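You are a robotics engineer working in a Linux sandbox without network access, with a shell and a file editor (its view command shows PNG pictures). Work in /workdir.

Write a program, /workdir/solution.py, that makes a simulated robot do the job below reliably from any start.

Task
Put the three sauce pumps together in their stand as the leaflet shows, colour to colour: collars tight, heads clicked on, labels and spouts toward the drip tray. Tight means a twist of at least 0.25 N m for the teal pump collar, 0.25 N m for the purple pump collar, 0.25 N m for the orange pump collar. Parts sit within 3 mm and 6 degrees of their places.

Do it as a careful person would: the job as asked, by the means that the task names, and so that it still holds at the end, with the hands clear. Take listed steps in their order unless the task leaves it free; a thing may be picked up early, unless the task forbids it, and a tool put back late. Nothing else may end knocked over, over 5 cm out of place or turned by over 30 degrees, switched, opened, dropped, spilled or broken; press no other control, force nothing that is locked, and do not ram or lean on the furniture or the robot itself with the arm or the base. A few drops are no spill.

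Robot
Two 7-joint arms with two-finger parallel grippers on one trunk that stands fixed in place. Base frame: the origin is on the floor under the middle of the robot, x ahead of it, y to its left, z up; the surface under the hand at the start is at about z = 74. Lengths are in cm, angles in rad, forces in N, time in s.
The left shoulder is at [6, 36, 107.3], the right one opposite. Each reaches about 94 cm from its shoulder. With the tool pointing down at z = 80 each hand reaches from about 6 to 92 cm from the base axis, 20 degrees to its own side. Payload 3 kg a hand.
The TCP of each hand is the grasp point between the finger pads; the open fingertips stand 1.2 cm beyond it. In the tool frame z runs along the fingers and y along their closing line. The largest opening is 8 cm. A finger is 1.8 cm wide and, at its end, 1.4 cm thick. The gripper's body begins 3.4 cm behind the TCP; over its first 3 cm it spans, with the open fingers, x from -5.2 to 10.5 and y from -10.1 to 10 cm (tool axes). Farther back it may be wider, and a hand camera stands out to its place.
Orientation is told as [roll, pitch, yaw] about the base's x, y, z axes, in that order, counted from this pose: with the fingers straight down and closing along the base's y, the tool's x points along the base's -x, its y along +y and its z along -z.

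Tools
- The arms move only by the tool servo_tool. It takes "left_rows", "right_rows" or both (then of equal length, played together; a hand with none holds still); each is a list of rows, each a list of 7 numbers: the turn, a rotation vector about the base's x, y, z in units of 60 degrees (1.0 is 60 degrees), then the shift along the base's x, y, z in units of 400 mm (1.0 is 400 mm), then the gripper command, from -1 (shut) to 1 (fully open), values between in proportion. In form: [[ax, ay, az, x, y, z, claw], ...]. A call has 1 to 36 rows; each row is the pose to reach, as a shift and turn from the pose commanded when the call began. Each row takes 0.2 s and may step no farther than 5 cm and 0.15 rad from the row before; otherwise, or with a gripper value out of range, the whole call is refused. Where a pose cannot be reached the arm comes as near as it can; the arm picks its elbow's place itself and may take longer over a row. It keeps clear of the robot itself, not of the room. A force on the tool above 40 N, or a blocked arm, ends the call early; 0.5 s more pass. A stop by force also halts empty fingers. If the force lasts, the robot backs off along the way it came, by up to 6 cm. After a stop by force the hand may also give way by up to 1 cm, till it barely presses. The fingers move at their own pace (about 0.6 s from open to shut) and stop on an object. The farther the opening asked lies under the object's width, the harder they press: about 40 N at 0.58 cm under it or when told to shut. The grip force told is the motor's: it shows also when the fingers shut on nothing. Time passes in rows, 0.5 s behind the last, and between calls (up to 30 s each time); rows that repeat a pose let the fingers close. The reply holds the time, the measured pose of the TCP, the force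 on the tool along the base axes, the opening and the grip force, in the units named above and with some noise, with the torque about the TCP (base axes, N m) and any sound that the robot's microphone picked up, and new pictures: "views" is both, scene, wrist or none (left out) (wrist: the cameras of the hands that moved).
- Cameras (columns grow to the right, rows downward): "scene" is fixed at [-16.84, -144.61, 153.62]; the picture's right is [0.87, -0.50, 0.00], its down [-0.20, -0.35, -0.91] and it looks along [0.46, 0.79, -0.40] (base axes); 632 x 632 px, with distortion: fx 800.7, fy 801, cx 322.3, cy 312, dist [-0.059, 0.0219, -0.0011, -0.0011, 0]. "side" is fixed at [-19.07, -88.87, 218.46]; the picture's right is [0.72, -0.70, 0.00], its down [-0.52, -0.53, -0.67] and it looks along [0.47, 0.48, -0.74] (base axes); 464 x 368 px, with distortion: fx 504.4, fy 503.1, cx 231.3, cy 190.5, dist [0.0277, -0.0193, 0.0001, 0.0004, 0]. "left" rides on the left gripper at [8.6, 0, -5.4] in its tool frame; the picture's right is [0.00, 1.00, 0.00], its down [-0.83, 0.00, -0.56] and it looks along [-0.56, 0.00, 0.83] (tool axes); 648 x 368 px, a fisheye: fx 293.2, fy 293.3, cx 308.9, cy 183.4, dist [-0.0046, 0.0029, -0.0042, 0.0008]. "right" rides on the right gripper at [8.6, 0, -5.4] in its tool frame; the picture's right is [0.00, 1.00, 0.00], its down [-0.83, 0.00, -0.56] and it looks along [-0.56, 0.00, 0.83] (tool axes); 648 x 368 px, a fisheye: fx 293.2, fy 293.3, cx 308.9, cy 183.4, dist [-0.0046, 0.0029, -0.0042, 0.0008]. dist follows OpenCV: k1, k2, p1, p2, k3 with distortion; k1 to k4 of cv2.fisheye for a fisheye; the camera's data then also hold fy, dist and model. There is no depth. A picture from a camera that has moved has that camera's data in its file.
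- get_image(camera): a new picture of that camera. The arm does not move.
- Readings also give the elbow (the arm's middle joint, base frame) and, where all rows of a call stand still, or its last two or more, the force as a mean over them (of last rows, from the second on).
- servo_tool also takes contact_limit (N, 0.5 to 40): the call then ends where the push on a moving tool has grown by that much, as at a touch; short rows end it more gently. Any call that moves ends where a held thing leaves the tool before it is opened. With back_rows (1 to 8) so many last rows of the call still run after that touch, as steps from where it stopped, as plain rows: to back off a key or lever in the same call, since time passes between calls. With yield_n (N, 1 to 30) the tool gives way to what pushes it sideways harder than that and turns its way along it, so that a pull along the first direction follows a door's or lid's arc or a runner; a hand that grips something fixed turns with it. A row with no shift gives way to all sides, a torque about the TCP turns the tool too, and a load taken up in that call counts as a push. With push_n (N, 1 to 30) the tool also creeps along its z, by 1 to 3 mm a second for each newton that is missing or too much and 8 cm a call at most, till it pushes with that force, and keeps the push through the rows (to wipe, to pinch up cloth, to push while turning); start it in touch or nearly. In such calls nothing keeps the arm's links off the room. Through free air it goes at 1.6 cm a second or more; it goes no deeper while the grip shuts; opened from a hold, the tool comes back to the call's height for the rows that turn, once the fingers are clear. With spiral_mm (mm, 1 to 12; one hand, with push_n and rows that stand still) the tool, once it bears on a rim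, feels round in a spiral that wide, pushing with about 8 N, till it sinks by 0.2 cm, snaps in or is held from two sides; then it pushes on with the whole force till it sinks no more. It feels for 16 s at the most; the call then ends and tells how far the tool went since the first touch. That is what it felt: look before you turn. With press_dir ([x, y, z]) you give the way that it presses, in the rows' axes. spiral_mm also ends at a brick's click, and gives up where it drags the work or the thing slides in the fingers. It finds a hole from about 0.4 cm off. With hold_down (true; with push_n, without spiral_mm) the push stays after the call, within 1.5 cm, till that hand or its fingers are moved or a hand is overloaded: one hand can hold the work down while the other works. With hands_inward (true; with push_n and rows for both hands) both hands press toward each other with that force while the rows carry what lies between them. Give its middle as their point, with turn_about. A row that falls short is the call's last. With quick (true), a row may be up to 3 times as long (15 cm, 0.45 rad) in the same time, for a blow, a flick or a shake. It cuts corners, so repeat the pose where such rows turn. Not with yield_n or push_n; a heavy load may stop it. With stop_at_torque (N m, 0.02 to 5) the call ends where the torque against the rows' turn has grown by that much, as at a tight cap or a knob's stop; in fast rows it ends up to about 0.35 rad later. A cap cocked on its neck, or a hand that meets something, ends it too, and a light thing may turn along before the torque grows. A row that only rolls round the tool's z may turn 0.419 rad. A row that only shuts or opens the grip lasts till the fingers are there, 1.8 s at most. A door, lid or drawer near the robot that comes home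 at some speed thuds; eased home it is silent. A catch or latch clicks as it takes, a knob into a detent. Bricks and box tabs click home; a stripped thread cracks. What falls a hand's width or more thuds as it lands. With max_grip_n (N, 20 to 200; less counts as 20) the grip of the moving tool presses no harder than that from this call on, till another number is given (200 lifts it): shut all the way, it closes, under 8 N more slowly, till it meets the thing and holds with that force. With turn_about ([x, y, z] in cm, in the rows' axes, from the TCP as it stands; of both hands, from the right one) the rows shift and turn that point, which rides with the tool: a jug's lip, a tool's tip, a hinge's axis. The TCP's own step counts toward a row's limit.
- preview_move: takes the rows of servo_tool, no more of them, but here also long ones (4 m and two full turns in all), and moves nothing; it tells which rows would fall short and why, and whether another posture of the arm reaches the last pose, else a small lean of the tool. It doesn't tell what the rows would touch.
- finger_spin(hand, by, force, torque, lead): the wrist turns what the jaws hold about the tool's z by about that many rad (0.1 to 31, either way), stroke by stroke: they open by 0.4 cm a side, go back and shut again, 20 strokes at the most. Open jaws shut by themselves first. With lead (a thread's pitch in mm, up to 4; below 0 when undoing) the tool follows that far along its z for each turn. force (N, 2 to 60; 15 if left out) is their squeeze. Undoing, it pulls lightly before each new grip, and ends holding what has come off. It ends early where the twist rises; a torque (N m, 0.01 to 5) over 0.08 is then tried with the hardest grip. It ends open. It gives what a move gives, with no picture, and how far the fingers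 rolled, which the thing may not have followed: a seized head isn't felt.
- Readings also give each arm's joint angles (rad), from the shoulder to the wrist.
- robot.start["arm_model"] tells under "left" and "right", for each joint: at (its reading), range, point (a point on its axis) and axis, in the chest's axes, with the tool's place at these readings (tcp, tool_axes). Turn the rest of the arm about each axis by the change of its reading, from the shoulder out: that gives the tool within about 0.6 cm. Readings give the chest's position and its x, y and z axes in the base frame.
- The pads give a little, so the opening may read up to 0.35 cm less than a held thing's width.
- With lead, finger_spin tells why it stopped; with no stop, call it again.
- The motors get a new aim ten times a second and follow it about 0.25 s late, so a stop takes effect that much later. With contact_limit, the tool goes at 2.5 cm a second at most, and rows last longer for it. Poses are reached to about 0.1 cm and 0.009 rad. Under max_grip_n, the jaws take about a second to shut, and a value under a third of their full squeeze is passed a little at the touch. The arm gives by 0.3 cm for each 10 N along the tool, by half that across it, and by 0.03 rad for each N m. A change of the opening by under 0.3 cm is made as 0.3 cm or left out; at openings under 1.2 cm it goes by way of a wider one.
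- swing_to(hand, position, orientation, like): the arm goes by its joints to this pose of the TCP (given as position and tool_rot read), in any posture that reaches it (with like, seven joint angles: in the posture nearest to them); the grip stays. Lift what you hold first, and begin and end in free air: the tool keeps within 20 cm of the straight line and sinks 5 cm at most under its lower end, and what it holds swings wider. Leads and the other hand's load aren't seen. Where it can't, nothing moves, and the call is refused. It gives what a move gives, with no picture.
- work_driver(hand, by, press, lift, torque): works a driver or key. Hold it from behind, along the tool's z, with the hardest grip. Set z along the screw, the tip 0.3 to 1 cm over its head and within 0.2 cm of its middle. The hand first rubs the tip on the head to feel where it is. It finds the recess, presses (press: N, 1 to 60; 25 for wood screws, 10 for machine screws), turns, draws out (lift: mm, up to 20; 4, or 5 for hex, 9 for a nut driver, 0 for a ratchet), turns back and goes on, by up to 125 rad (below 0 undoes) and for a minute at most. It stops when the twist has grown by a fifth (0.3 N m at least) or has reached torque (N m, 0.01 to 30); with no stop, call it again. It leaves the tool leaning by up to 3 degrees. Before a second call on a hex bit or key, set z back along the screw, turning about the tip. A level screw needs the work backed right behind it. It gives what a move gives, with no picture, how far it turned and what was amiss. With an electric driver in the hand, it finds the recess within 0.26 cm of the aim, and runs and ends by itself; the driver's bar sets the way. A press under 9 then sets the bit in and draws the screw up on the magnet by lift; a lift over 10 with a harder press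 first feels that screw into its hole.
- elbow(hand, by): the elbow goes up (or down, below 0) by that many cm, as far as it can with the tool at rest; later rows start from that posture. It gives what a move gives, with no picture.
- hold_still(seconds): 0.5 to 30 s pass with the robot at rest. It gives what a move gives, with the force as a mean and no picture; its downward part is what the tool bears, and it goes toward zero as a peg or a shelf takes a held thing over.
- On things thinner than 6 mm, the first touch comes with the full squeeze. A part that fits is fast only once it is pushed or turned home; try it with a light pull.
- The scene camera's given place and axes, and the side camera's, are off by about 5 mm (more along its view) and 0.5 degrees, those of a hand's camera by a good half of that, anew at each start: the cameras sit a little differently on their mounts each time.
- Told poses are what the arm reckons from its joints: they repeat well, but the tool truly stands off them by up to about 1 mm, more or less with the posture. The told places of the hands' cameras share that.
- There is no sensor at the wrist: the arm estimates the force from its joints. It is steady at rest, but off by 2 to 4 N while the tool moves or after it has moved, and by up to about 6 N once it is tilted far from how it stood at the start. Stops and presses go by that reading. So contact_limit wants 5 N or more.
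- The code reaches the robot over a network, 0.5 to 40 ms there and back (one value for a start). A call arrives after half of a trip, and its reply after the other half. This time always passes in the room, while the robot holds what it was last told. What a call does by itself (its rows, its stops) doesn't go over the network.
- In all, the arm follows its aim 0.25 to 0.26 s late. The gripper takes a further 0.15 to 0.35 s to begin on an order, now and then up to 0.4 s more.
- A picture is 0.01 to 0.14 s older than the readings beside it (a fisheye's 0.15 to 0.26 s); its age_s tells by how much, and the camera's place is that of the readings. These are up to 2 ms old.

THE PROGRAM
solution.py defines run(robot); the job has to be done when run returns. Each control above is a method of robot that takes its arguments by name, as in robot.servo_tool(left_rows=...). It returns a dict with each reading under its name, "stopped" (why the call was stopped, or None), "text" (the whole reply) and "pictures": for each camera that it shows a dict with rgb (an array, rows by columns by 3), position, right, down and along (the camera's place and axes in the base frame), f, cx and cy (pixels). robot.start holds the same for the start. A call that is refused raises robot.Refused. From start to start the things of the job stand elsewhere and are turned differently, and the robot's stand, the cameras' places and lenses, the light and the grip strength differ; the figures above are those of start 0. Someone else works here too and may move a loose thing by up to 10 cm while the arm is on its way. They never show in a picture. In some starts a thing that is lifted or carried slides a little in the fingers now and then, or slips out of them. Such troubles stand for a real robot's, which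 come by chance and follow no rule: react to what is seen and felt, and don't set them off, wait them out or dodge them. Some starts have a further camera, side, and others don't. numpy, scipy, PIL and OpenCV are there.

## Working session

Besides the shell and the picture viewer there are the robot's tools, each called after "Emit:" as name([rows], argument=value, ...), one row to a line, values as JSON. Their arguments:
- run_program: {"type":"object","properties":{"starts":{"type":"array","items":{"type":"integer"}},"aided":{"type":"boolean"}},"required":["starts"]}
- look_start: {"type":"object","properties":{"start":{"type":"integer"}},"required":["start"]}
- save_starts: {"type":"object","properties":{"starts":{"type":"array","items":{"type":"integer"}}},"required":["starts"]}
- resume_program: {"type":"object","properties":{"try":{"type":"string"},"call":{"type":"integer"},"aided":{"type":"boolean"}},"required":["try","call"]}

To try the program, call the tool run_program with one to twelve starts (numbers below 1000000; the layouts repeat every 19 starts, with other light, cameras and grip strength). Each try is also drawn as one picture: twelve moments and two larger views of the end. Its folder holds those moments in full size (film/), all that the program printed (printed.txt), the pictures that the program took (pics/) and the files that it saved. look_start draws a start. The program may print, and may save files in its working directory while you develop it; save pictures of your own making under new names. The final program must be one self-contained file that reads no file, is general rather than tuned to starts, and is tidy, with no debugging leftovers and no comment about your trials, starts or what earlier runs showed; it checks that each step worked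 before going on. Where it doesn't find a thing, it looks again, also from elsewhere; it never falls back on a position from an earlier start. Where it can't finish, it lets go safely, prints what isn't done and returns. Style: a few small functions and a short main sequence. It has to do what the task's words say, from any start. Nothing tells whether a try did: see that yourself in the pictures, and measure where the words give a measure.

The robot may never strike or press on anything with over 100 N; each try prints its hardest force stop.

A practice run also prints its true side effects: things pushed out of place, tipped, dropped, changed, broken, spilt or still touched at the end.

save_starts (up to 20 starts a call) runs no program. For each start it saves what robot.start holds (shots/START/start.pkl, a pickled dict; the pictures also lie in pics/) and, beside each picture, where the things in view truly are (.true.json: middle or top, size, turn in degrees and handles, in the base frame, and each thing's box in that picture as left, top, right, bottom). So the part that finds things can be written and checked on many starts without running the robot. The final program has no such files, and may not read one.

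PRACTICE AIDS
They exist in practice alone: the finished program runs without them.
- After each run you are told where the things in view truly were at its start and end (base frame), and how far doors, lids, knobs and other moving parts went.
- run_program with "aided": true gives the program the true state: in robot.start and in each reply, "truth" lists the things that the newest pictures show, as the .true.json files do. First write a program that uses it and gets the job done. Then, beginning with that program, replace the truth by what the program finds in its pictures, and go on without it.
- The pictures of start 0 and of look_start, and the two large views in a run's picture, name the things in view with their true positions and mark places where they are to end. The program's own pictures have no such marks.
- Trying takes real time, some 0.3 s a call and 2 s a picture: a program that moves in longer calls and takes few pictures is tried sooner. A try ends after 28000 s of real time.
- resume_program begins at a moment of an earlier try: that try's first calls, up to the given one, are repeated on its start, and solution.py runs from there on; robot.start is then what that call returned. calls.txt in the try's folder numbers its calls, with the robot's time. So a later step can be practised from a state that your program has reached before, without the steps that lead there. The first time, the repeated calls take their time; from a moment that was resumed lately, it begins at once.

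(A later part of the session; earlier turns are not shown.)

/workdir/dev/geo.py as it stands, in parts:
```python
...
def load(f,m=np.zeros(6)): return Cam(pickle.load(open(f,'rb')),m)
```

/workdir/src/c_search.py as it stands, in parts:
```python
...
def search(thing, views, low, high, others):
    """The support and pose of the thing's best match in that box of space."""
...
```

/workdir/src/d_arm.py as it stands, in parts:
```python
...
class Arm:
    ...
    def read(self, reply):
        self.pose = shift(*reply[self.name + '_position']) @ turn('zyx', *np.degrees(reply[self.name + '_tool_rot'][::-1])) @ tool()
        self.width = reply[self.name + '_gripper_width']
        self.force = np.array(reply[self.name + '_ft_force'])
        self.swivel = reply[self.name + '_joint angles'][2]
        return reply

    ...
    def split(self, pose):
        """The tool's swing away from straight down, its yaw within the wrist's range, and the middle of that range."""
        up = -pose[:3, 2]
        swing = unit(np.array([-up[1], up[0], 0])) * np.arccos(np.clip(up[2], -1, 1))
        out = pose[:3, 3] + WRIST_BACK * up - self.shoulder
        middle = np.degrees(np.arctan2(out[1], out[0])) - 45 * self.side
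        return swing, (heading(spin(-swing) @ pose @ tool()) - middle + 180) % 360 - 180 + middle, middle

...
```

```bash
cd /workdir; grep -vE "confirm|refit|   grip" runs/023_start132/log.txt | cut -c1-250 | sed -n '19,34p'; echo; for f in runs/0{19,20,21,22,23}_*/log.txt; do awk -v f=$f '/seat tray/{on=1} on&&/feel|since the first|in hand/{sub(/was .* now/,"now"); print f, substr($0,1,170)} /DONE tray/{if(on)print f, substr($0,1,120); exit}' $f | grep -vE "feel [-0-9.]+ \[[^]]*\] $" | sed -E 's/runs\///; s/\/log.txt +[0-9.]+ c[0-9]+ v[0-9]+//; s/stopped in row.*//; s/in hand.*now/hand/' ; done | cut -c1-150
```

```text
  85.2 c42 v20 scan bottle 0.69 [79.31 42.51 80.37] yaw -93.7 tilt 0.7
  85.2 c42 v20 scan tray 0.73 [57.4  38.52 76.  ] yaw 176.0 tilt 0.0 ERR [-0.1   0.02  0.  ] yaw -0.0 truetilt 0
  85.2 c42 v20 label teal 0.77
  85.2 c42 v20 label purple 0.88
  85.2 c42 v20 label orange 0.71
  85.2 c42 v20 seat tray left 3.3 (array([0., 0., 0.]), np.float64(-94.01292744553199)) (array([-0.,  0.,  0.]), np.float64(-90.13483656868395))
 102.6 c49 v22    feel 0.03 [-0.1  1.2 -0.2] 
 108.6 c52 v23    in hand 0.61 0.61 0.35 [ 0.   -0.06  0.13  0.36  0.87 -0.87] was [63.41  5.98 79.03] yaw 179.7 tilt 0.2 ERR [ 0.11 -0.02  0.03] yaw -0.3 truetilt 0 now [63.35  6.03 78.89] yaw -179.4 tilt 0.9 ERR [ 0.05  0.03 -0.11] yaw 0.6 truetilt
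 108.6 c52 v23    stand 0.78 [66.92  5.99 75.51] yaw -0.1 tilt 0.0 ERR [-0.08 -0.01  0.01] yaw -0.1 truetilt 0
 112.2 c54 v23    feel 0.43 [-0.5  0.9  0.8] stopped in row 9 (left hand): the force on the tool changed 
 129.3 c55 v23       [left p=[60.95  6.24 76.92] w=0.25 F=[-2.9 -1.8  7.6]] ['the left tool went since the first touch: [-0.11, 0.23, -0.51]']
 130.6 c56 v23    feel -0.08 [-0.3  0.3  0.6] stopped in row 2 (left hand): the force on the tool changed 
 134.2 c59 v24    let go 0.61 [ 0.08  0.02  0.01  0.28 -0.29  0.61] [63.14  6.23 75.73] yaw -179.5 tilt 0.2 ERR [ 0.04  0.03 -0.07] yaw 1.5 truetilt 0
 134.2 c59 v24 DONE tray [63.14  6.23 75.73] yaw -179.5 tilt 0.2 ERR [ 0.04  0.03 -0.07] yaw 1.5 truetilt 0
 134.2 c59 v24 seat orange bottle left 2.6 (array([-0.  , -0.01,  0.  ]), np.float64(-93.74431421293995)) (array([-0., -0.,  0.]), np.float64(-0.13483656868393723))
 152.9 c65 v26    feel 0.01 [-0.3  0.3 -0.3] 

020_start77    hand [63.26  6.02 78.81] yaw 1.3 tilt 0.4 ERR [-0.04  0.02 -0.09] yaw 1.3 truetilt 0
020_start77    feel 0.34 [ 2.7 -0.5 -1.1] 
020_start77       [left p=[60.89  5.77 77.12] w=0.25 F=[ 1.7 -1.6 -1.5]] ['the left tool went since the first touch: [-0.24, -0.06, -0.01]', '
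020_start77    feel -0.07 [ 1.2 -1.3 -2. ] 
020_start77 DONE tray [63.16  5.78 75.78] yaw 1.4 tilt 0.5 ERR [-0.04 -0.02 -0.02] yaw 1.4 truetilt 0
020_start78    hand [63.33  6.25 78.89] yaw 0.8 tilt 0.9 ERR [ 0.03  0.25 -0.01] yaw 0.8 truetilt 0
020_start78    feel 0.01 [ 0.2 -0.9  1.2] 
020_start78 DONE tray [63.35  6.09 75.82] yaw 1.0 tilt 0.1 ERR [0.05 0.19 0.02] yaw 1.0 truetilt 0
020_start80    hand [63.37  1.02 79.04] yaw 0.1 tilt 0.7 ERR [0.07 0.02 0.04] yaw 0.1 truetilt 0
020_start80    feel 0.09 [-1.1  1.5  1.6] 
020_start80 DONE tray [63.38  0.99 75.9 ] yaw 0.1 tilt 1.2 ERR [-0.02  0.09  0.1 ] yaw 0.1 truetilt 0
020_start82    hand [63.34 -3.92 78.99] yaw -179.7 tilt 0.4 ERR [ 0.04  0.08 -0.01] yaw 0.3 truetilt 0
020_start82    feel 0.01 [ 0.4 -1.3 -0.4] 
020_start82 DONE tray [63.36 -4.03 75.83] yaw -179.3 tilt 0.5 ERR [-0.04 -0.03  0.03] yaw 0.7 truetilt 0
020_start83    hand [63.37 -4.03 78.99] yaw 0.5 tilt 0.9 ERR [ 0.07 -0.03 -0.11] yaw 0.5 truetilt 1
020_start83    feel -0.08 [-0.1 -0.5  0.6] 
020_start83 DONE tray [63.31 -4.11 75.75] yaw 0.5 tilt 0.4 ERR [-0.09 -0.11 -0.05] yaw 0.5 truetilt 0
020_start84    hand [63.39  5.92 79.14] yaw -179.7 tilt 0.2 ERR [ 0.09 -0.08  0.04] yaw 0.3 truetilt 0
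020_start84    feel -0.01 [-0.7 -0.1  0.8] 
020_start84 DONE tray [63.32  6.   75.8 ] yaw -179.4 tilt 0.8 ERR [ 0.02 -0.1  -0.  ] yaw 0.6 truetilt 0
021_start100    hand [63.46 -3.89 79.17] yaw -179.7 tilt 0.4 ERR [0.06 0.11 0.07] yaw 0.3 truetilt 0
021_start100    feel 0.03 [-0.2  0.2 -0.4] 
021_start100 DONE tray [63.4  -3.94 75.85] yaw -179.3 tilt 0.7 ERR [-0.    0.16  0.05] yaw 0.7 truetilt 0
021_start110    hand [63.46  6.05 79.07] yaw 0.4 tilt 0.7 ERR [0.06 0.05 0.07] yaw 0.4 truetilt 1
021_start110    feel 0.04 [-1.  -1.3  2.2] 
021_start110 DONE tray [63.42  6.1  75.86] yaw 0.1 tilt 0.9 ERR [-0.08  0.1   0.06] yaw 0.1 truetilt 0
021_start113    hand [63.37  6.1  78.99] yaw 179.9 tilt 0.4 ERR [ 0.07  0.1  -0.11] yaw -0.1 truetilt 0
021_start113    feel -0.03 [-0.2  0.9  1.7] 
021_start113 DONE tray [63.36  5.88 75.79] yaw 179.8 tilt 0.9 ERR [-0.04 -0.02 -0.01] yaw 0.8 truetilt 0
021_start95    hand [63.37 -8.99 79.06] yaw 0.5 tilt 0.6 ERR [ 0.07  0.01 -0.04] yaw 0.5 truetilt 0
021_start95    feel -0.04 [-0.4  1.8  1.7] 
021_start95 DONE tray [63.45 -8.97 75.77] yaw 1.5 tilt 0.6 ERR [ 0.05  0.03 -0.03] yaw 1.5 truetilt 0
022_start104    hand [63.3   6.02 78.9 ] yaw -179.1 tilt 0.9 ERR [-0.    0.02 -0.1 ] yaw 0.9 truetilt 0
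022_start104    feel -0.07 [ 1.  -0.2  4. ] 
022_start104 DONE tray [63.43  5.95 75.72] yaw -177.8 tilt 0.3 ERR [ 0.13 -0.15 -0.08] yaw 2.2 truetilt 0
022_start105    hand [68.44  1.07 79.12] yaw 0.2 tilt 0.4 ERR [ 0.04 -0.03  0.02] yaw 0.2 truetilt 0
022_start105    feel 0.01 [-1.1  0.6  0.4] 
022_start105 DONE tray [68.4   1.02 75.81] yaw -0.1 tilt 0.2 ERR [-0.   -0.08  0.01] yaw -0.1 truetilt 0
022_start106    hand [68.33 -3.86 78.99] yaw 0.6 tilt 0.4 ERR [ 0.03  0.04 -0.11] yaw 0.6 truetilt 0
022_start106    feel -0.04 [-1.5  0.3  1. ] 
022_start106 DONE tray [68.36 -3.89 75.76] yaw 0.5 tilt 0.5 ERR [ 0.06  0.01 -0.04] yaw 0.5 truetilt 0
022_start107    hand [63.35  0.88 78.96] yaw 0.7 tilt 0.2 ERR [ 0.05  0.08 -0.14] yaw 0.7 truetilt 0
022_start107    feel -0.05 [-0.2  1.1  0.8] 
022_start107 DONE tray [63.37  0.9  75.77] yaw 0.7 tilt 0.8 ERR [ 0.07  0.1  -0.03] yaw 0.7 truetilt 0
023_start115    hand [63.29  5.93 79.05] yaw 0.7 tilt 0.7 ERR [-0.01  0.13 -0.05] yaw 0.7 truetilt 1
023_start115    feel 0.21 [ 1.8 -0.5  0.1] 
023_start115 DONE tray [63.42  5.69 76.06] yaw 0.6 tilt 1.7 ERR [ 0.02 -0.01 -0.04] yaw 0.6 truetilt 1
023_start117    hand [68.34 -4.02 79.1 ] yaw -0.5 tilt 0.5 ERR [ 0.04 -0.12 -0.  ] yaw 0.5 truetilt 0
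023_start117    feel 0.01 [-0.1  0.5  2.2] 
023_start117 DONE tray [68.33 -4.1  75.83] yaw -0.3 tilt 0.7 ERR [-0.07 -0.1   0.03] yaw -0.3 truetilt 0
023_start123    hand [63.3   5.92 78.97] yaw -178.9 tilt 0.5 ERR [ 0.   -0.08 -0.13] yaw 1.1 truetilt 1
023_start123    feel -0.04 [-0.2  1.9 -0.3] 
023_start123 DONE tray [63.32  5.96 75.77] yaw -178.5 tilt 0.1 ERR [ 0.02 -0.14 -0.03] yaw 1.5 truetilt 0
023_start124    hand [68.43  1.12 79.03] yaw 0.7 tilt 0.5 ERR [ 0.13  0.02 -0.07] yaw 0.7 truetilt 0
023_start124    feel -0.0 [0.3 1.6 0.4] 
023_start124 DONE tray [68.42  1.06 75.81] yaw 0.7 tilt 0.6 ERR [0.02 0.06 0.01] yaw 0.7 truetilt 0
023_start125    hand [68.36 -3.81 78.93] yaw -179.7 tilt 0.7 ERR [ 0.06  0.09 -0.07] yaw 0.3 truetilt 0
023_start125    feel -0.03 [0.5 2.3 0.8] 
023_start125 DONE tray [68.26 -3.97 75.79] yaw 179.7 tilt 0.6 ERR [-0.04  0.13 -0.01] yaw -0.3 truetilt 0
023_start126    hand [63.42  1.11 79.07] yaw 0.6 tilt 0.5 ERR [ 0.12  0.11 -0.03] yaw 0.6 truetilt 0
023_start126    feel -0.01 [-0.2  0.3  2.5] 
023_start126 DONE tray [63.46  1.04 75.81] yaw 0.5 tilt 0.8 ERR [0.06 0.14 0.01] yaw 0.5 truetilt 0
023_start127    hand [63.48  1.04 79.09] yaw 178.7 tilt 0.4 ERR [0.08 0.14 0.09] yaw -0.3 truetilt 0
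023_start127    feel 0.05 [ 1.  -0.2  1.1] 
023_start127 DONE tray [63.53  0.98 75.86] yaw 179.4 tilt 0.6 ERR [0.03 0.08 0.06] yaw -0.6 truetilt 0
023_start128    hand [63.42 -9.08 79.06] yaw 178.9 tilt 0.7 ERR [ 0.02  0.02 -0.04] yaw -1.1 truetilt 0
023_start128    feel -0.03 [-0.1  0.2  1.4] 
023_start128 DONE tray [63.42 -9.03 75.77] yaw 179.4 tilt 0.7 ERR [-0.08 -0.03 -0.03] yaw -0.6 truetilt 0
023_start129    hand [48.12  5.78 81.55] yaw -165.1 tilt 3.7 ERR [ 0.12 -0.32 -1.05] yaw 0.9 truetilt 1
023_start129    hand [63.36  6.04 79.  ] yaw 0.5 tilt 0.4 ERR [ 0.06 -0.06 -0.  ] yaw 0.5 truetilt 0
023_start129    feel -0.01 [0.4 1.7 1.3] 
023_start129 DONE tray [63.42  5.92 75.8 ] yaw 0.4 tilt 1.1 ERR [0.02 0.02 0.  ] yaw 0.4 truetilt 0
023_start130    hand [63.4   5.94 79.05] yaw -179.6 tilt 0.4 ERR [ 0.1  -0.16  0.05] yaw 0.4 truetilt 0
023_start130    feel 0.0 [0.2 1.1 1.7] 
023_start130 DONE tray [63.34  6.   75.8 ] yaw 179.8 tilt 0.5 ERR [-0.16 -0.1  -0.  ] yaw -0.2 truetilt 0
023_start131    hand [63.36  6.03 79.01] yaw -179.7 tilt 0.2 ERR [ 0.06  0.03 -0.09] yaw 0.3 truetilt 0
023_start131    feel -0.02 [ 0.9 -1.6  2.4] 
023_start131 DONE tray [63.36  5.92 75.81] yaw -179.5 tilt 0.6 ERR [-0.04  0.02  0.01] yaw 0.5 truetilt 0
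023_start132    hand [63.35  6.03 78.89] yaw -179.4 tilt 0.9 ERR [ 0.05  0.03 -0.11] yaw 0.6 truetilt 0
023_start132    feel 0.43 [-0.5  0.9  0.8] 
023_start132       [left p=[60.95  6.24 76.92] w=0.25 F=[-2.9 -1.8  7.6]] ['the left tool went since the first touch: [-0.11, 0.23, -0.51]']
023_start132    feel -0.08 [-0.3  0.3  0.6] 
023_start132 DONE tray [63.14  6.23 75.73] yaw -179.5 tilt 0.2 ERR [ 0.04  0.03 -0.07] yaw 1.5 truetilt 0
```

```bash
cd /workdir; grep -E "teal head|stage|TROUBLE" runs/023_start123/log.txt | cut -c1-200 | head -14; echo; grep -E "purple head|stage|TROUBLE" runs/023_start125/log.txt | cut -c1-200 | head -14; echo; grep -E "teal head|stage|TROUBLE|short|reach" runs/023_start117/log.txt | cut -c1-230 | head -50
```

```text
  38.4 c22 v11 scan teal head 0.86 [ 63.58 -11.98  75.3 ] yaw 176.8 tilt 0.0 ERR [-0.02 -0.18 -0.  ] yaw -0.2 truetilt 0
 733.4 c267 v77 TROUBLE no hand can get at the teal head
 762.7 c278 v82 scan teal head 0.91 [ 63.59 -12.01  75.3 ] yaw 176.7 tilt 0.0 ERR [-0.01 -0.21 -0.  ] yaw -0.3 truetilt 0
 762.7 c278 v82 TROUBLE no hand can get at the teal head
 787.0 c289 v87 scan teal head 0.91 [ 63.58 -12.    75.3 ] yaw 176.7 tilt 0.0 ERR [-0.02 -0.2  -0.  ] yaw -0.3 truetilt 0
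 787.0 c289 v87 TROUBLE no hand can get at the teal head
 809.7 c299 v92 scan teal head 0.91 [ 63.57 -12.    75.3 ] yaw 176.7 tilt 0.0 ERR [-0.03 -0.2  -0.  ] yaw -0.3 truetilt 0
 809.7 c299 v92 TROUBLE no hand can get at the teal head
 831.9 c309 v97 scan teal head 0.92 [ 63.59 -11.99  75.3 ] yaw 176.7 tilt 0.0 ERR [-0.01 -0.19 -0.  ] yaw -0.3 truetilt 0
 831.9 c309 v97 TROUBLE no hand can get at the teal head
 854.6 c319 v102 scan teal head 0.9 [ 63.59 -12.    75.3 ] yaw 176.8 tilt 0.0 ERR [-0.01 -0.2   0.  ] yaw -0.2 truetilt 0
 854.6 c319 v102 TROUBLE no hand can get at the teal head
 854.6 c319 v102 GIVEN UP teal head [ 63.59 -12.    75.3 ] yaw 176.8 tilt 0.0 ERR [-0.01 -0.2   0.  ] yaw -0.2 truetilt 0

  39.0 c22 v11 scan purple head 0.96 [ 63.79 -34.05  76.5 ] yaw -0.4 tilt 0.0 ERR [-0.11 -0.05 -0.  ] yaw -0.4 truetilt 0
 148.1 c73 v31 stage orange bottle left 4.1 (array([-0.02, -0.17,  0.  ]), np.float64(-185.67507512377176)) [52.95 -3.84 74.  ]
 854.5 c289 v84 seat purple head right 2.2 (array([ 0., -0.,  0.]), np.float64(-0.35387071533923375)) (array([-0., -0.,  0.]), np.float64(-0.18747799136048116))
 860.8 c293 v86 TROUBLE the purple head is not where it was
 882.2 c305 v91 scan purple head 0.91 [ 72.71 -30.23  76.18] yaw 15.4 tilt 92.1 ERR [-0.09 -0.13  0.08] yaw 91.4 truetilt 92
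 898.1 c313 v95   near purple head 0.91 [ 72.71 -30.21  76.17] yaw 15.4 tilt 93.8 ERR [-0.09 -0.11  0.07] yaw 91.4 truetilt 92
 898.1 c313 v95 TROUBLE no hand can get at the purple head
 915.5 c323 v100 scan purple head 0.92 [ 72.7  -30.21  76.19] yaw 15.2 tilt 92.4 ERR [-0.1  -0.11  0.09] yaw 91.2 truetilt 92
 931.1 c331 v104   near purple head 0.89 [ 72.72 -30.22  76.21] yaw 15.2 tilt 93.6 ERR [-0.08 -0.12  0.11] yaw 91.2 truetilt 92
 931.1 c331 v104 TROUBLE no hand can get at the purple head
 948.6 c341 v109 scan purple head 0.91 [ 72.7  -30.2   76.17] yaw 14.9 tilt 92.0 ERR [-0.1  -0.1   0.07] yaw 90.9 truetilt 92
 964.2 c349 v113   near purple head 0.9 [ 72.71 -30.22  76.2 ] yaw 15.4 tilt 93.0 ERR [-0.09 -0.12  0.1 ] yaw 91.4 truetilt 92
 964.2 c349 v113 TROUBLE no hand can get at the purple head
 981.7 c359 v118 scan purple head 0.92 [ 72.7  -30.21  76.19] yaw 15.2 tilt 92.5 ERR [-0.1  -0.11  0.09] yaw 91.2 truetilt 92

  20.8 c12 v6       [right p=[75.83 -5.52 94.03] w=8.0 F=[-1.1 -0.1 -0.6]] ['right hand out of reach, approached as far as the arm can: row 1']
  69.2 c38 v19 scan teal head 0.96 [ 75.3  -32.58  76.5 ] yaw 87.8 tilt 0.0 ERR [ 0.1  -0.18 -0.  ] yaw -0.2 truetilt 0
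 131.2 c64 v31       [left p=[73.52 50.76 94.  ] w=8.0 F=[-0.1 -0.3 -1.1]] ['left hand out of reach, approached as far as the arm can: row 1']
 190.9 c96 v44 stage orange collar right 4.1 (array([-0.45,  0.01,  0.  ]), np.float64(89.25556611270886)) [52.98 -3.94 74.  ]
 221.6 c112 v48 stage teal head right 6.8 (array([-0.19, -0.33,  0.  ]), np.float64(-30.189991582874015)) [ 45.66 -12.61  74.  ]
 343.9 c169 v64 stage bottle left 4.5 (array([-0.57, -0.22,  0.  ]), np.float64(-68.69509132630799)) [48.05  5.09 74.  ]
 380.1 c187 v69       [left p=[51.32  4.15 93.96] w=8.0 F=[ 0.5  0.4 -1.1]] ['left hand out of reach, approached as far as the arm can: row 1']
 468.6 c225 v81 TROUBLE the orange tube slipped out of the fingers
 496.1 c238 v86       [right p=[ 83.92 -33.96  96.71] w=8.0 F=[-2.1  1.2 -1.9]] ['right hand out of reach, approached as far as the arm can: row 1']
1088.8 c385 v121 TROUBLE the orange head is not where it was
1125.7 c405 v130 stage orange head right 3.8 (array([ 0.07, -0.14,  0.  ]), np.float64(92.6594270358924)) [55.35 -0.2  75.29]
1281.3 c486 v151 seat teal head left 3.3 (array([0.  , 0.01, 0.  ]), np.float64(-193.69706591419987)) (array([-0., -0.,  0.]), np.float64(-0.4297274073113613))
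1290.8 c488 v151       [left p=[ 45.    47.93 104.97] w=3.05 F=[ 0.9  0.1 -0.5]] ['left hand out of reach, approached as far as the arm can: row 1']
1298.4 c490 v151       [left p=[ 46.08 -10.44  93.89] w=4.05 F=[-0.2  1.7 -0.6]] ['left hand out of reach, approached as far as the arm can: row 5 (row 5: joint 1 at its end (1 is at the shoulder); short by 2.1 cm and 0.122 rad)']
1299.1 c491 v151       [left p=[ 46.03 -10.6   93.01] w=4.05 F=[ 0.3  1.2 -0.8]] ['left hand out of reach, approached as far as the arm can: row 1 (row 1: joint 1 at its end (1 is at the shoulder); short by 1.0 cm and 0.017 rad)']
1299.1 c491 v151 TROUBLE the left arm fell short
1301.5 c493 v151 seat teal head left 3.4 (array([0.  , 0.01, 0.  ]), np.float64(-178.6970659141999)) (array([ 0., -0.,  0.]), np.float64(14.570272592688639))
1306.7 c494 v151       [left p=[ 45.96 -10.57  99.01] w=4.05 F=[-0.3  0.7 -1.2]] ['left hand out of reach, approached as far as the arm can: row 1']
1307.6 c495 v151       [left p=[ 46.13 -10.78  96.89] w=4.05 F=[ 0.   2.  -0.6]] ['left hand out of reach, approached as far as the arm can: row 2 (row 2: joint 1 at its end (1 is at the shoulder); short by 1.1 cm and 0.017 rad)']
1308.3 c496 v151       [left p=[ 46.12 -10.76  96.5 ] w=4.05 F=[ 0.   1.3 -0.7]] ['left hand out of reach, approached as far as the arm can: row 1 (row 1: joint 1 at its end (1 is at the shoulder); short by 1.4 cm and 0.017 rad)']
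1308.3 c496 v151 TROUBLE the left arm fell short
1308.3 c496 v151 seat teal head left 3.5 (array([0.  , 0.01, 0.  ]), np.float64(-13.697065914199868)) (array([0., 0., 0.]), np.float64(-180.42972740731136))
1313.2 c497 v151       [left p=[ 46.11 -10.75  96.49] w=4.05 F=[ 0.2  1.3 -0.7]] ['left hand out of reach, approached as far as the arm can: row 1']
1314.4 c498 v151       [left p=[ 46.25 -10.77  96.13] w=4.05 F=[ 0.3  2.  -0.7]] ['left hand out of reach, approached as far as the arm can: row 3 (row 3: joint 1 at its end (1 is at the shoulder); short by 0.5 cm and 0.105 rad)']
1315.3 c499 v151       [left p=[ 46.41 -10.68  95.99] w=4.05 F=[ 0.6 -0.2 -0.5]] ['left hand out of reach, approached as far as the arm can: row 2 (row 2: joint 1 at its end (1 is at the shoulder); short by 0.3 cm and 0.052 rad)']
1315.3 c499 v151 TROUBLE the left arm fell short
1315.3 c499 v151 seat teal head left 3.5 (array([0.  , 0.01, 0.  ]), np.float64(-13.697065914199868)) (array([0., 0., 0.]), np.float64(-180.42972740731136))
1320.3 c500 v151       [left p=[ 46.4  -10.69  95.99] w=4.05 F=[ 0.8 -0.2 -0.6]] ['left hand out of reach, approached as far as the arm can: row 1']
1321.5 c501 v151       [left p=[ 46.58 -10.7   95.44] w=4.05 F=[-1.5  1.6  0.7]] ['left hand out of reach, approached as far as the arm can: row 3 (row 3: joint 1 at its end (1 is at the shoulder); short by 0.4 cm and 0.052 rad)']
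1322.4 c502 v151       [left p=[ 46.67 -10.75  94.82] w=4.05 F=[-1.6  0.9  0.1]] ['left hand out of reach, approached as far as the arm can: row 2 (row 2: joint 1 at its end (1 is at the shoulder); short by 0.4 cm and 0.052 rad)']
1322.4 c502 v151 TROUBLE the left arm fell short
1322.4 c502 v151 seat teal head left 3.5 (array([0.  , 0.01, 0.  ]), np.float64(-163.69706591419987)) (array([ 0., -0.,  0.]), np.float64(29.57027259268864))
1327.7 c503 v151       [left p=[ 46.69 -10.73  94.84] w=4.05 F=[-1.2  0.2  0.3]] ['left hand out of reach, approached as far as the arm can: row 1']
1328.6 c504 v151       [left p=[ 46.77 -10.82  94.73] w=4.05 F=[-1.9  0.5  0.8]] ['left hand out of reach, approached as far as the arm can: row 2 (row 2: joint 1 at its end (1 is at the shoulder); short by 1.1 cm and 0.087 rad)']
1329.3 c505 v151       [left p=[ 46.71 -10.81  93.89] w=4.05 F=[-0.6  1.4 -0.1]] ['left hand out of reach, approached as far as the arm can: row 1 (row 1: joint 1 at its end (1 is at the shoulder); short by 0.9 cm and 0.035 rad)']
1329.3 c505 v151 TROUBLE the left arm fell short
1329.3 c505 v151 seat teal head left 3.7 (array([0.  , 0.01, 0.  ]), np.float64(1.302934085800132)) (array([-0.,  0.,  0.]), np.float64(-165.4297274073114))
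1334.5 c506 v151       [left p=[ 46.7 -10.8  93.9] w=4.05 F=[-0.7  1.  -1.1]] ['left hand out of reach, approached as far as the arm can: row 1']
1335.6 c507 v151       [left p=[ 46.78 -10.7   94.  ] w=4.05 F=[-1.3  0.9 -1.8]] ['left hand out of reach, approached as far as the arm can: row 3 (row 3: joint 1 at its end (1 is at the shoulder); short by 0.2 cm and 0.105 rad)']
1336.6 c508 v151       [left p=[ 46.86 -10.76  93.64] w=4.05 F=[-0.7  0.3 -0.2]] ['left hand out of reach, approached as far as the arm can: row 2 (row 2: joint 1 at its end (1 is at the shoulder); short by 0.4 cm and 0.105 rad)']
1336.6 c508 v151 TROUBLE the left arm fell short
1336.6 c508 v151 GIVEN UP teal head [ 48.26 -13.21  75.3 ] yaw 166.3 tilt 0.4 ERR [ 0.06 -0.31  0.3 ] yaw -4.7 truetilt 11
```

```bash
cd /workdir; cat dev/plantest.py; cat dev/cases.py; cat dev/falltest.py
```

```text
import pickle,glob,sys,time
for f in sorted(glob.glob('/workdir/src/[a-g]_*.py')): exec(compile(open(f).read(),f,'exec'))
np.set_printoptions(precision=2,suppress=True,linewidth=220)
NAMES={'bottle':'{} tasting bottle','collar':'{} pump collar','head':'{} pump head','tube':'{} pump tube','tray':'steel drip tray','stand':'pump stand'}
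MID={'bottle':[0,0,5.4],'collar':[0,0,1],'head':[-2.35,0,1.3],'tube':[0,0,-2.4],'tray':[0,0,.8],'stand':[0,0,1.5]}
def tp(T,th):
    t=T[NAMES[th.kind].format(th.colour)]
    c=np.array(t['centre']); R=turn('z',t['yaw']+90)
    if t['tilt']>2:
        S=np.array(T['pump stand']['centre']); rel=c-S
        if th.kind=='collar': R=turn('x',-t['tilt'] if rel[1]>-30 else t['tilt'])
        if th.kind=='bottle': R=turn('x',-t['tilt'] if rel[1]>30 else t['tilt'])@turn('z',90)
        if th.kind=='tray': R=R
        if th.kind=='head': R=turn('z',t['yaw']-13)@turn('yx',-9.4,90); R[:3,3]=0
    return shift(*c)@R@shift(*-np.array(MID[th.kind]))
class R: pass
FV=R(); FV.arm=R(); FV.arm.stand=None
for s in (eval(sys.argv[1]) if len(sys.argv)>1 else range(19)):
    T=pickle.load(open(f'/workdir/data/truth{s}.pkl','rb')); r=R(); r.start=pickle.load(open(f'/workdir/shots/{s}/start.pkl','rb'))
    sc=Scene(r); t0=time.time()
    for b,c in zip(sc.every('bottle'),COLOURS): b.colour=c
    for th in [sc.stand]+sc.parts: th.pose=tp(T,th); th.views=[FV]
    sc.leaflet.pose=sc.stand.pose; sc.place_rack(); out=[]
    def desc(part,w):
        a=w.arm; p0=a.split(part.pose@w.grasp.pose); p1=a.split(w.goal@w.grasp.pose)
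        return f"{a.name[0]}{w.cost:.1f}({p0[1]:.0f}/{np.degrees(np.linalg.norm(p0[0])):.0f}>{p1[1]:.0f}/{np.degrees(np.linalg.norm(p1[0])):.0f})"
    def stg(part):
        w=plan_staging(sc,part)
        if not w: out.append(f'{part.kind[:2]}{(part.colour or " ")[0]} NOSTAGE'); return False
        out.append(f'{part.kind[:2]}{(part.colour or " ")[0]} stage '+desc(part,w)); part.pose=w.goal; part.staged=True; return True
    sc.parts.sort(key=lambda p:(list(SEAT_Z).index(p.kind),not (p.kind=='head' and p.toppled)))
    for k,part in enumerate(sc.parts):
        if k==1:
            bottles=[Thing('bottle',pose=sc.seat(Thing('bottle',c))) for c in COLOURS]
            for q in sc.every('collar','head'):
                if hemmed_in(sc,q): out.append('early'); stg(q)
        w=plan_seating(sc,part)
        d=plan_staging(sc,part) if not w or w.cost>5.5 else None
        if (not w or d and d.cost<w.cost-1.5) and stg(part): w=plan_seating(sc,part)
        out.append(f'{part.kind[:2]}{(part.colour or " ")[0]} '+(desc(part,w) if w else 'FAIL')); part.pose=sc.seat(part)
    out=[o for o in out if 'stage' in o or 'FAIL' in o or 'NOS' in o or o=='early' or float(o.split()[-1][1:].split('(')[0])>5.3]
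    print(s,' | '.join(out),f'{time.time()-t0:.0f}s',flush=True)
import sys; A=sys.argv[1:]; sys.argv=[sys.argv[0],'[]']
exec(open('/workdir/dev/plantest.py').read())
src=open('/workdir/dev/off.py').read(); exec(src[src.index('class FakeArm'):])
import os
CASES=[('022_start104',range(104,108),'tube','orange'),('022_start105',range(122,126),'tube','orange'),('022_start107',range(138,142),'collar','orange'),('021_start95',range(154,158),'collar','teal'),('021_start100',range(131,135),'tube','teal'),('021_start110',range(99,103),'tube','orange'),('021_start113',range(102,106),'tube','teal'),('021_start110',range(134,138),'collar','purple')]
def case(run,ns,kind,colour):
    f=f'/workdir/tmp/case_{run}_{kind}.pkl'
    if not os.path.exists(f):
        T={}
        for n in range(1,ns[-1]+1):
            for t in pickle.load(open(f'/workdir/runs/{run}/v/{n:03d}.pkl','rb'))['truth'] or []: T[t['name']]=t
        V,_=loadv('/workdir/runs/'+run,ns,use_mount=True); c=np.array(T[NAMES[kind].format(colour)]['centre'])
        s,p=search(Thing(kind,colour),V,[*c[:2]-8,TABLE],[*c[:2]+8,TABLE+6],[])
        if kind=='collar': p=right_way_up(p,V)
        pickle.dump((T,p),open(f,'wb'))
    T,p=pickle.load(open(f,'rb')); r=R(); r.start=pickle.load(open('/workdir/shots/0/start.pkl','rb')); sc=Scene(r)
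    for b,c in zip(sc.every('bottle'),COLOURS): b.colour=c
    for th in [sc.stand]+sc.parts: th.pose=true_pose(T,th.kind,th.colour)[0]; th.views=[FV]
    sc.leaflet.pose=sc.stand.pose; sc.rack.pose=sc.stand.pose@shift(10.8,-30,11.2); part=sc.part(kind,colour); part.pose=p
    return sc,part
def desc(part,w):
    a=w.arm; p0=a.split(part.pose@w.grasp.pose); p1=a.split(w.goal@w.grasp.pose)
    return f"{a.name[0]}{w.cost:.1f}({np.degrees(np.linalg.norm(p0[0])):.0f}>{np.degrees(np.linalg.norm(p1[0])):.0f})"
def walk(sc,part):
    out=[]
    for step in range(5):
        w=plan_seating(sc,part); d=plan_staging(sc,part) if not w or w.cost>5.5 else None
        if w and not (d and d.cost<w.cost-1.5): out.append('SEAT '+desc(part,w)); break
        if not d: out.append('FAIL'); break
        out.append(f'stage{tilt(d.goal):.0f} '+desc(part,d)); part.pose=d.goal; part.staged=True
    return out
if A and A[0]=='go':
  for c in CASES:
    sc,part=case(*c); t0=time.time()
    E=[effort(a,part,part.pose,g,sc.known(part)) for a in sc.arms for g in grasps_for(part)]
    print(c[0],part,'origin',part.pose[:3,3]-sc.stand.pose[:3,3],'axis',part.pose[:3,2],'takes',np.isfinite(E).sum(),walk(sc,part),f'{time.time()-t0:.0f}s',flush=True)
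import sys; A=sys.argv[1:]; sys.argv=[sys.argv[0],'[]']
exec(open('/workdir/dev/plantest.py').read())
rng=np.random.default_rng(1)
for kind,lean in eval(A[0]):
  for trial in range(int(A[1])):
    s=int(rng.choice([0,5,9,15,18,2,12])); colour=COLOURS[rng.integers(3)]
    T=pickle.load(open(f'/workdir/data/truth{s}.pkl','rb')); r=R(); r.start=pickle.load(open(f'/workdir/shots/{s}/start.pkl','rb'))
    sc=Scene(r)
    for b,c in zip(sc.every('bottle'),COLOURS): b.colour=c
    for th in [sc.stand]+sc.parts: th.pose=tp(T,th); th.views=[FV]
    sc.leaflet.pose=sc.stand.pose; sc.place_rack(); part=sc.part(kind,colour)
    for p in sc.parts:
        if p is part: break
        p.pose=sc.seat(p); p.seated=True
    for p in sc.every(kind):
        if p is not part and POCKET_Y[p.colour]<POCKET_Y[colour]: p.pose=sc.seat(p); p.seated=True
        elif p is not part: p.pose=tp(T,p)
    while True:
        xy=carry(sc.stand.pose,[rng.uniform(-14,14 if kind=='bottle' else 6),rng.uniform(14,50) if kind=='bottle' else rng.uniform(-40,-14),0])
        part.pose=shift(*xy[:2],TABLE+BOARD*(rng.random()<.7))@grounded(part,turn('zyz',rng.uniform(0,360),-lean,rng.uniform(0,360) if kind in('tube','collar') else rng.choice([90,270] if kind=='head' else [0,90,180,270])))
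        if clearance(carry(part.pose,skin(part.solid.pieces,1))+[0,0,.3],sc.known(part))>.25: break
    out=[f'{kind} {lean} L{s} {colour[0]} {(part.middle-sc.stand.pose[:3,3])[:2].round()}']; t0=time.time()
    def desc(w):
        a=w.arm; p0=a.split(part.pose@w.grasp.pose); p1=a.split(w.goal@w.grasp.pose)
        return f"{a.name[0]}{w.cost:.1f}({np.degrees(np.linalg.norm(p0[0])):.0f}>{np.degrees(np.linalg.norm(p1[0])):.0f})"
    for step in range(7):
        w=plan_seating(sc,part); d=plan_staging(sc,part) if not w or w.cost>5.5 else None
        if w and not (d and d.cost<w.cost-1.5): out.append('SEAT '+desc(w)); break
        if not d:
            B=[(o,plan_staging(sc,o)) for o in blockers(sc,part)]; B=[b for b in B if b[1]]
            if not B: out.append('FAIL'); break
            out.append(f'room {B[0][0]}'); B[0][0].pose=B[0][1].goal; B[0][0].staged=True; continue
        out.append(f'stage{tilt(d.goal):.0f} '+desc(d)); part.pose=d.goal; part.staged=True
    print(*out,f'{time.time()-t0:.0f}s',sep=' | ',flush=True)
```

```bash
cd /workdir; export OMP_NUM_THREADS=1 OPENBLAS_NUM_THREADS=1; (python dev/plantest.py '[9,3,11,1,6,7,17,13,15,18]' > tmp/pt_a.txt 2>&1 &); (python dev/plantest.py '[0,2,4,5,8,10,12,14,16]' > tmp/pt_b.txt 2>&1 &); python - <<'E'
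import pickle,cv2,numpy as np
ims=[]
for run,n in (('023_start123',9),('023_start123',79),('023_start123',81),('023_start125',85),('023_start125',92),('023_start125',94)):
    p=pickle.load(open(f'runs/{run}/v/{n:03d}.pkl','rb'))
    ims.append(cv2.imdecode(p['png'],1)[:,:,::-1].copy())
cv2.imwrite('tmp/a.png',np.vstack([np.hstack(ims[i:i+2]) for i in (0,2,4)]))
E
```

```text
(no output)
```

View /workdir/tmp/a.png

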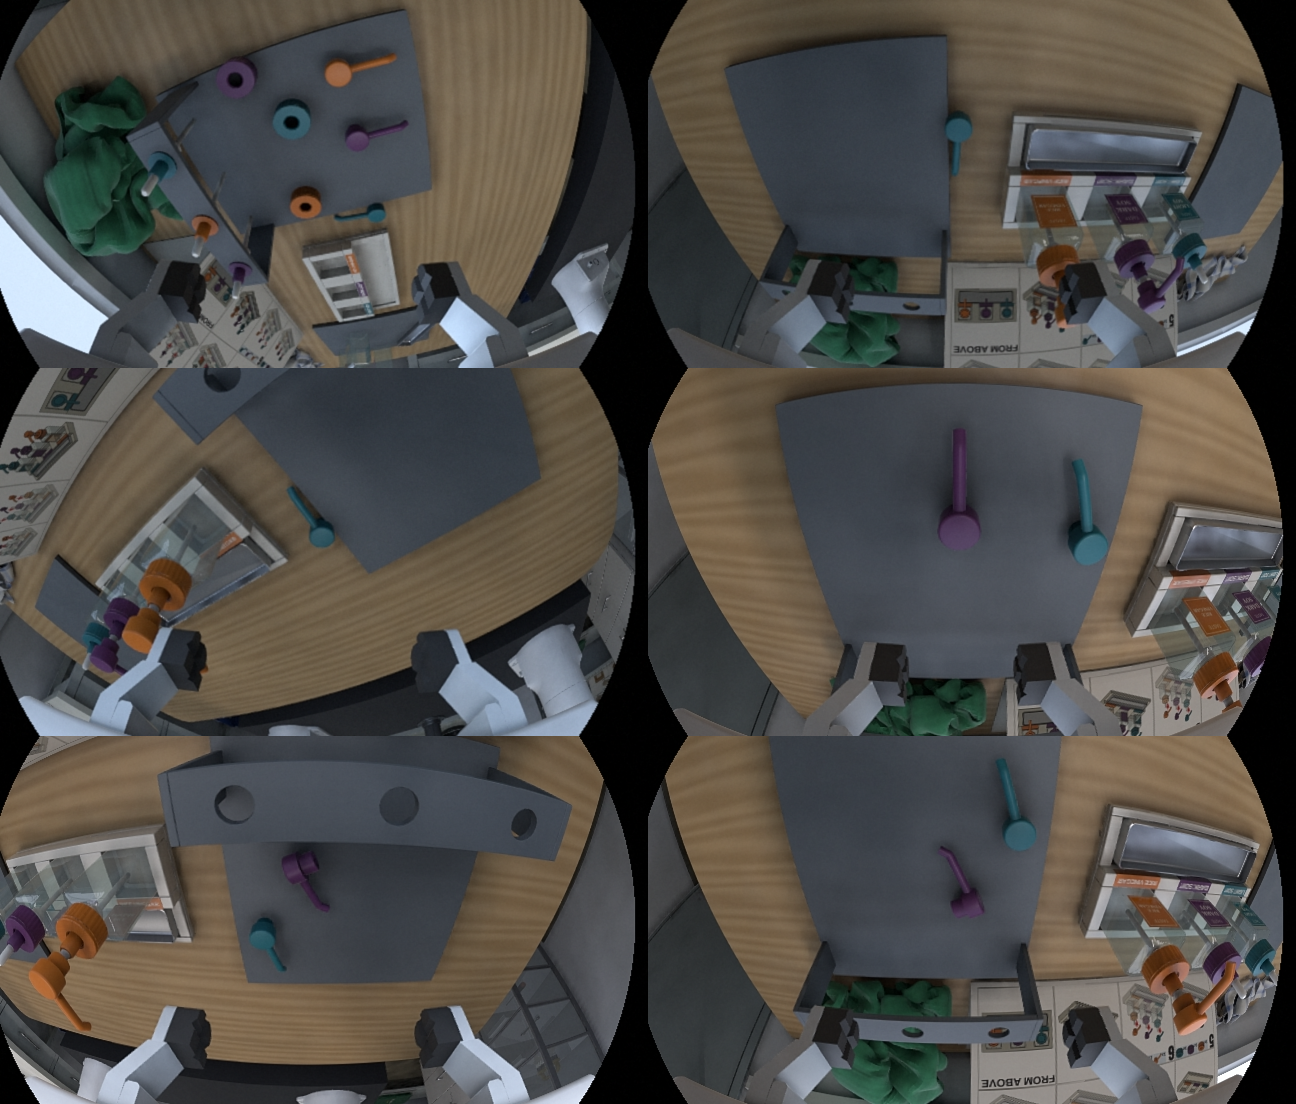

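```bash
cd /workdir; python - <<'E'
import glob,re,pickle,numpy as np,os
NAMES={'bottle':'{} tasting bottle','collar':'{} pump collar','head':'{} pump head','tube':'{} pump tube','tray':'steel drip tray'}
runs=sorted(glob.glob('runs/0*_start*/log.txt')); n=0
for f in runs:
    L=open(f).read().split('\n'); d=os.path.dirname(f)
    if not any('DONE' in l for l in L): continue
    n+=1
    for l in L:
        m=re.search(r'v(\d+) TROUBLE the (?:(\w+) )?(\w+) is not where it was',l)
        if m:
            v=int(m[1]); name=NAMES[m[3]].format(m[2]); S=None; before=None; after=None
            try:
                for k in range(1,v+6):
                    for t in pickle.load(open(f'{d}/v/{k:03d}.pkl','rb')).get('truth') or []:
                        if t['name']=='pump stand': S=np.array(t['centre'])
                        if t['name']==name:
                            if k<v-1: before=t
                            after=t
                print(d[5:],'t',l.split()[0],name,(np.array(before['centre'])-S).round(1),before['yaw'],before['tilt'],'->',(np.array(after['centre'])-S).round(1),after['yaw'],after['tilt'],'d',np.hypot(*(np.array(after['centre'])-before['centre'])[:2]).round(1))
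            except Exception as e: print(d,name,'?')
print(n)
s=pickle.load(open('shots/0/start.pkl','rb'))
for j in s['arm_model']['left']['joints'] if 'joints' in s['arm_model']['left'] else s['arm_model']['left']: print(j)
E
```

```text
016_start58 t 598.3 teal pump collar [  2.8 -30.    0.7] 90.0 0 -> [ -0.1 -37.    0.7] 95.0 0 d 7.6
016_start60 t 1082.1 orange pump head [ -8.  -37.8   1. ] -90.0 0 -> [ -2.6 -36.9   0.7] -89.0 11 d 5.5
016_start60 t 1195.6 teal pump head [-13.6   3.5  -0.2] 162.0 180 -> [-13.6   3.5  -0.2] 162.0 180 d 0.0
016_start64 t 576.1 purple pump collar [  3.4 -40.3   0.7] -111.0 0 -> [  9.1 -32.8   0.7] -111.0 0 d 9.4
017_start79 t 254.5 teal pump head [  3.2 -28.4   1. ] -2.0 0 -> [ -1.9 -33.3   0.7] -8.0 11 d 7.1
021_start100 t 823.0 orange pump collar [-23.8   8.9  -0.5] -105.0 0 -> [-17.3   9.5  -0.5] -104.0 0 d 6.5
021_start113 t 538.0 orange pump collar [  1.4 -20.2   0.7] 163.0 0 -> [ -1.5 -21.4   0.7] 159.0 0 d 3.1
023_start115 t 460.6 purple pump collar [  4.1 -38.3   0.7] 126.0 0 -> [  9.6 -34.9   0.7] 132.0 0 d 6.5
023_start117 t 1088.8 orange pump head [ -7.9 -37.8   1. ] -90.0 0 -> [ -2.9 -35.5   0.6] 13.0 92 d 5.5
023_start124 t 281.4 orange tasting bottle [-24.   -9.2   6.9] 105.0 0 -> [-24.1  -8.7   3.9] 105.0 0 d 0.5
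023_start125 t 860.8 purple pump head [ -7.9 -30.    1. ] -90.0 0 -> [  1.  -26.1   0.6] -166.0 92 d 9.7
023_start129 t 104.1 steel drip tray [-12.2  31.5   0.5] 103.0 0 -> [-6.  30.3  0.5] 103.0 0 d 6.3
023_start131 t 103.4 steel drip tray [-5.9 33.1  0.5] 82.0 0 -> [-8.6 31.5  0.5] 81.0 0 d 3.1
36
at
range
point
axis
slides
tcp
tool_axes
```

```bash
cd /workdir; cat tmp/pt_a.txt tmp/pt_b.txt; python - <<'E'
import glob,re,pickle,numpy as np
G={}
for f in sorted(glob.glob('runs/02[0-3]*/log.txt')):
    kind=None; armed=False
    for l in open(f):
        m=re.search(r' (seat|stage) (?:\w+ )?(tray|bottle|tube|collar|head) ',l)
        if m: kind=m[2] if m[1]=='seat' else None; armed=False
        if '   stand ' in l: armed=True
        m=re.search(r'feel (-?[\d.]+)',l)
        if m and armed and kind: G.setdefault(kind,[]).append(float(m[1])); armed=False
for k,v in G.items():
    v=np.sort(v); print(k,len(v),v[:3],np.median(v),v[v>.08])
s=pickle.load(open('shots/0/start.pkl','rb'))
for h in ('left','right'):
    m=s['arm_model'][h]; print(h,m['range'][:3],m['at'][:3],m['axis'][0],m['point'][0])
E
```

```text
9  33s
3 early | coo stage r3.9(90/26>60/12) | early | het stage r6.8(-30/22>47/22) | boo l5.4(90/45>0/45) 33s
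0 bop stage l2.2(-17/10>-75/10) 35s
2 early | coo stage r2.3(90/28>60/0) 37s
tray 26 [-0.08 -0.07 -0.05] -0.005 [0.09 0.21 0.34 0.43]
bottle 80 [-0.32 -0.29 -0.22] -0.03 [0.44 0.76 0.8  1.01 1.1  1.43 1.52 1.53 1.56 1.57 1.58 1.6  1.61 1.67
 1.73 1.73 1.74 1.74 1.76 1.76 1.76 1.77 1.79 1.84]
tube 89 [-0.09 -0.07 -0.05] 0.03 [0.09 0.1  0.11 0.16 0.17 0.18 0.4  1.11 1.58 1.91 1.99 5.92 6.21 6.74
 6.76 6.76 6.77 6.78 6.8  6.83 8.67 8.69 8.7  8.75]
collar 93 [-0.07 -0.03 -0.02] 0.11 [0.09 0.1  0.1  0.1  0.11 0.11 0.13 0.13 0.13 0.13 0.14 0.19 0.21 0.22
 0.26 0.28 0.3  0.35 0.43 0.53 0.54 0.57 0.58 0.58 0.63 0.64 0.66 0.68
 0.68 0.71 0.72 0.84 0.86 0.89 1.28 1.3  1.3  1.33 1.34 1.34 1.35 1.36
 1.37 1.4  1.41 1.43 1.44 1.45 1.46 2.02 2.04 2.13]
head 65 [-0.37 -0.34 -0.28] -0.2 []
left [[-2.86234, 2.86234], [-1.72788, 1.72788], [-2.86234, 2.86234]] [0.26651, -0.07418, 0.13055] [0.0, 0.0, -1.0] [6.0, 36.0, 0.0]
right [[-2.86234, 2.86234], [-1.72788, 1.72788], [-2.86234, 2.86234]] [0.03351, -0.29304, 0.08308] [0.0, 0.0, 1.0] [6.0, -36.0, 0.0]
```

```bash
cd /workdir; grep -E "elbow" runs/023_start117/log.txt | cut -c1-80; grep -h "elbow" runs/02[0-3]*/log.txt | awk '{print ($5<0?-$5:$5)}' | sort -n | awk '{printf "%s ", $1} END{print ""}'; python - <<'E'
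import glob,re,pickle,numpy as np
for f in sorted(glob.glob('runs/023*/log.txt')):
    kind=None; armed=False; out=[]
    for l in open(f):
        m=re.search(r' (seat|stage) (?:\w+ )?(tray|bottle|tube|collar|head) (\w)',l)
        if m: kind=m[2][:2]+m[3] if m[1]=='seat' else None; armed=False
        if '   stand ' in l: armed=True
        m=re.search(r'feel (-?[\d.]+)',l)
        if m and armed and kind:
            if float(m[1])>.2: out.append(f'{kind} {m[1]}')
            armed=False
        m=re.search(r"first touch: (\[[^]]*\])",l)
        if m: out.append(m[1].replace(' ',''))
    print(f[9:17],*out)
E
```

```text
  20.8 c12 v6    elbow 0.134
 131.2 c64 v31    elbow 0.417
 380.1 c187 v69    elbow 0.77
 496.1 c238 v86    elbow 0.445
1290.8 c488 v151    elbow -2.588
1306.7 c494 v151    elbow -1.682
1313.2 c497 v151    elbow -1.616
1320.3 c500 v151    elbow -1.62
1327.7 c503 v151    elbow -1.609
1334.5 c506 v151    elbow -1.618
0.051 0.059 0.072 0.075 0.084 0.086 0.105 0.106 0.115 0.127 0.129 0.134 0.134 0.152 0.183 0.188 0.199 0.202 0.204 0.209 0.213 0.218 0.218 0.223 0.225 0.227 0.229 0.236 0.25 0.255 0.257 0.258 0.265 0.271 0.271 0.274 0.274 0.276 0.278 0.281 0.283 0.283 0.284 0.286 0.286 0.286 0.288 0.29 0.291 0.293 0.293 0.295 0.298 0.3 0.304 0.304 0.309 0.312 0.312 0.321 0.321 0.321 0.323 0.325 0.325 0.325 0.328 0.328 0.332 0.342 0.342 0.344 0.347 0.349 0.349 0.351 0.356 0.356 0.356 0.356 0.36 0.365 0.37 0.372 0.372 0.372 0.375 0.377 0.377 0.377 0.379 0.38 0.382 0.382 0.382 0.382 0.386 0.386 0.389 0.394 0.394 0.394 0.398 0.398 0.4 0.403 0.405 0.405 0.407 0.407 0.407 0.408 0.41 0.41 0.412 0.414 0.417 0.421 0.421 0.421 0.422 0.422 0.426 0.426 0.428 0.431 0.431 0.431 0.438 0.44 0.44 0.442 0.442 0.443 0.443 0.445 0.447 0.447 0.447 0.447 0.457 0.457 0.466 0.469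 0.471 0.471 0.476 0.476 0.483 0.483 0.49 0.492 0.492 0.492 0.497 0.499 0.503 0.504 0.504 0.511 0.513 0.513 0.515 0.518 0.518 0.522 0.524 0.531 0.531 0.531 0.532 0.536 0.557 0.565 0.583 0.588 0.593 0.604 0.623 0.627 0.649 0.651 0.651 0.663 0.672 0.684 0.688 0.695 0.702 0.703 0.703 0.705 0.709 0.709 0.716 0.716 0.724 0.724 0.728 0.731 0.742 0.742 0.745 0.747 0.754 0.761 0.77 0.771 0.773 0.785 0.792 0.798 0.806 0.81 0.834 0.848 0.848 0.855 0.857 0.86 0.88 0.881 0.887 1.114 1.119 1.122 1.22 1.244 1.609 1.616 1.618 1.62 1.682 2.424 2.429 2.475 2.524 2.569 2.588 2.601 2.634 2.663 2.704 2.745 2.8 2.813 2.84 
start115 trl 0.21 bol 1.6 [-0.13,0.06,-1.77] cor 0.68 [0.08,0.11,-0.65] cor 0.63 [0.03,0.06,0.0]
start117 bol 1.52 [-0.28,-0.01,0.05] bor 0.44 [-0.18,-0.17,-0.03] cor 0.89 [-0.26,-0.1,0.05] cor 0.84 [-0.33,-0.38,-0.68] cor 0.54 [-0.01,-0.07,-0.14] cor 0.3 [-0.03,-0.31,0.02] cor 0.26 [-0.05,-0.14,0.01]
start123 bol 1.79 [0.03,0.09,-1.76] cor 0.58 [-0.04,-0.01,-0.51]
start124
start125 bor 1.76 [-0.29,-0.14,0.06] bol 1.43 [0.07,0.0,-1.67] bol 1.56 [-0.29,0.19,0.03] cor 0.35 [0.09,-0.49,-0.13] cor 0.68 [-0.16,-0.05,-0.51]
start126
start127 bol 1.58 [-0.51,0.2,0.03] bol 1.74 [-0.22,-0.46,0.06] cor 0.22 cor 0.64 [-0.06,0.05,-0.56]
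start128 bol 1.67 [-0.31,0.02,0.08]
start129 bol 1.1 [-0.14,0.34,0.07]
start130 cor 0.21
start131 col 1.41 [0.25,-0.26,-0.2] col 1.28 [0.02,0.02,-0.04] col 1.3 [0.05,0.07,-0.02] col 1.43 [-0.24,-0.32,-0.07] col 1.33 [-0.36,-0.23,-0.05] col 1.35 [0.0,-0.01,-0.07] col 1.45 [-0.06,-0.02,-0.08] col 1.34 [0.07,0.0,-0.03] col 1.34 [-0.36,-0.07,-0.05] col 1.44 [-0.13,-0.26,-0.09] col 1.4 [-0.4,-0.1,-0.06] col 1.3 [-0.15,-0.09,-0.09] col 1.46 [-0.29,-0.29,-0.1] col 1.37 [-0.02,0.5,-0.09] col 1.36 [-0.44,0.32,-0.23] col 2.13 [-0.3,-0.1,-0.03] col 2.02 [-0.03,0.06,-0.04] col 2.04 [-0.3,-0.02,0.01]
start132 trl 0.43 [-0.11,0.23,-0.51] cor 0.28 [-0.11,0.0,-0.04]
```

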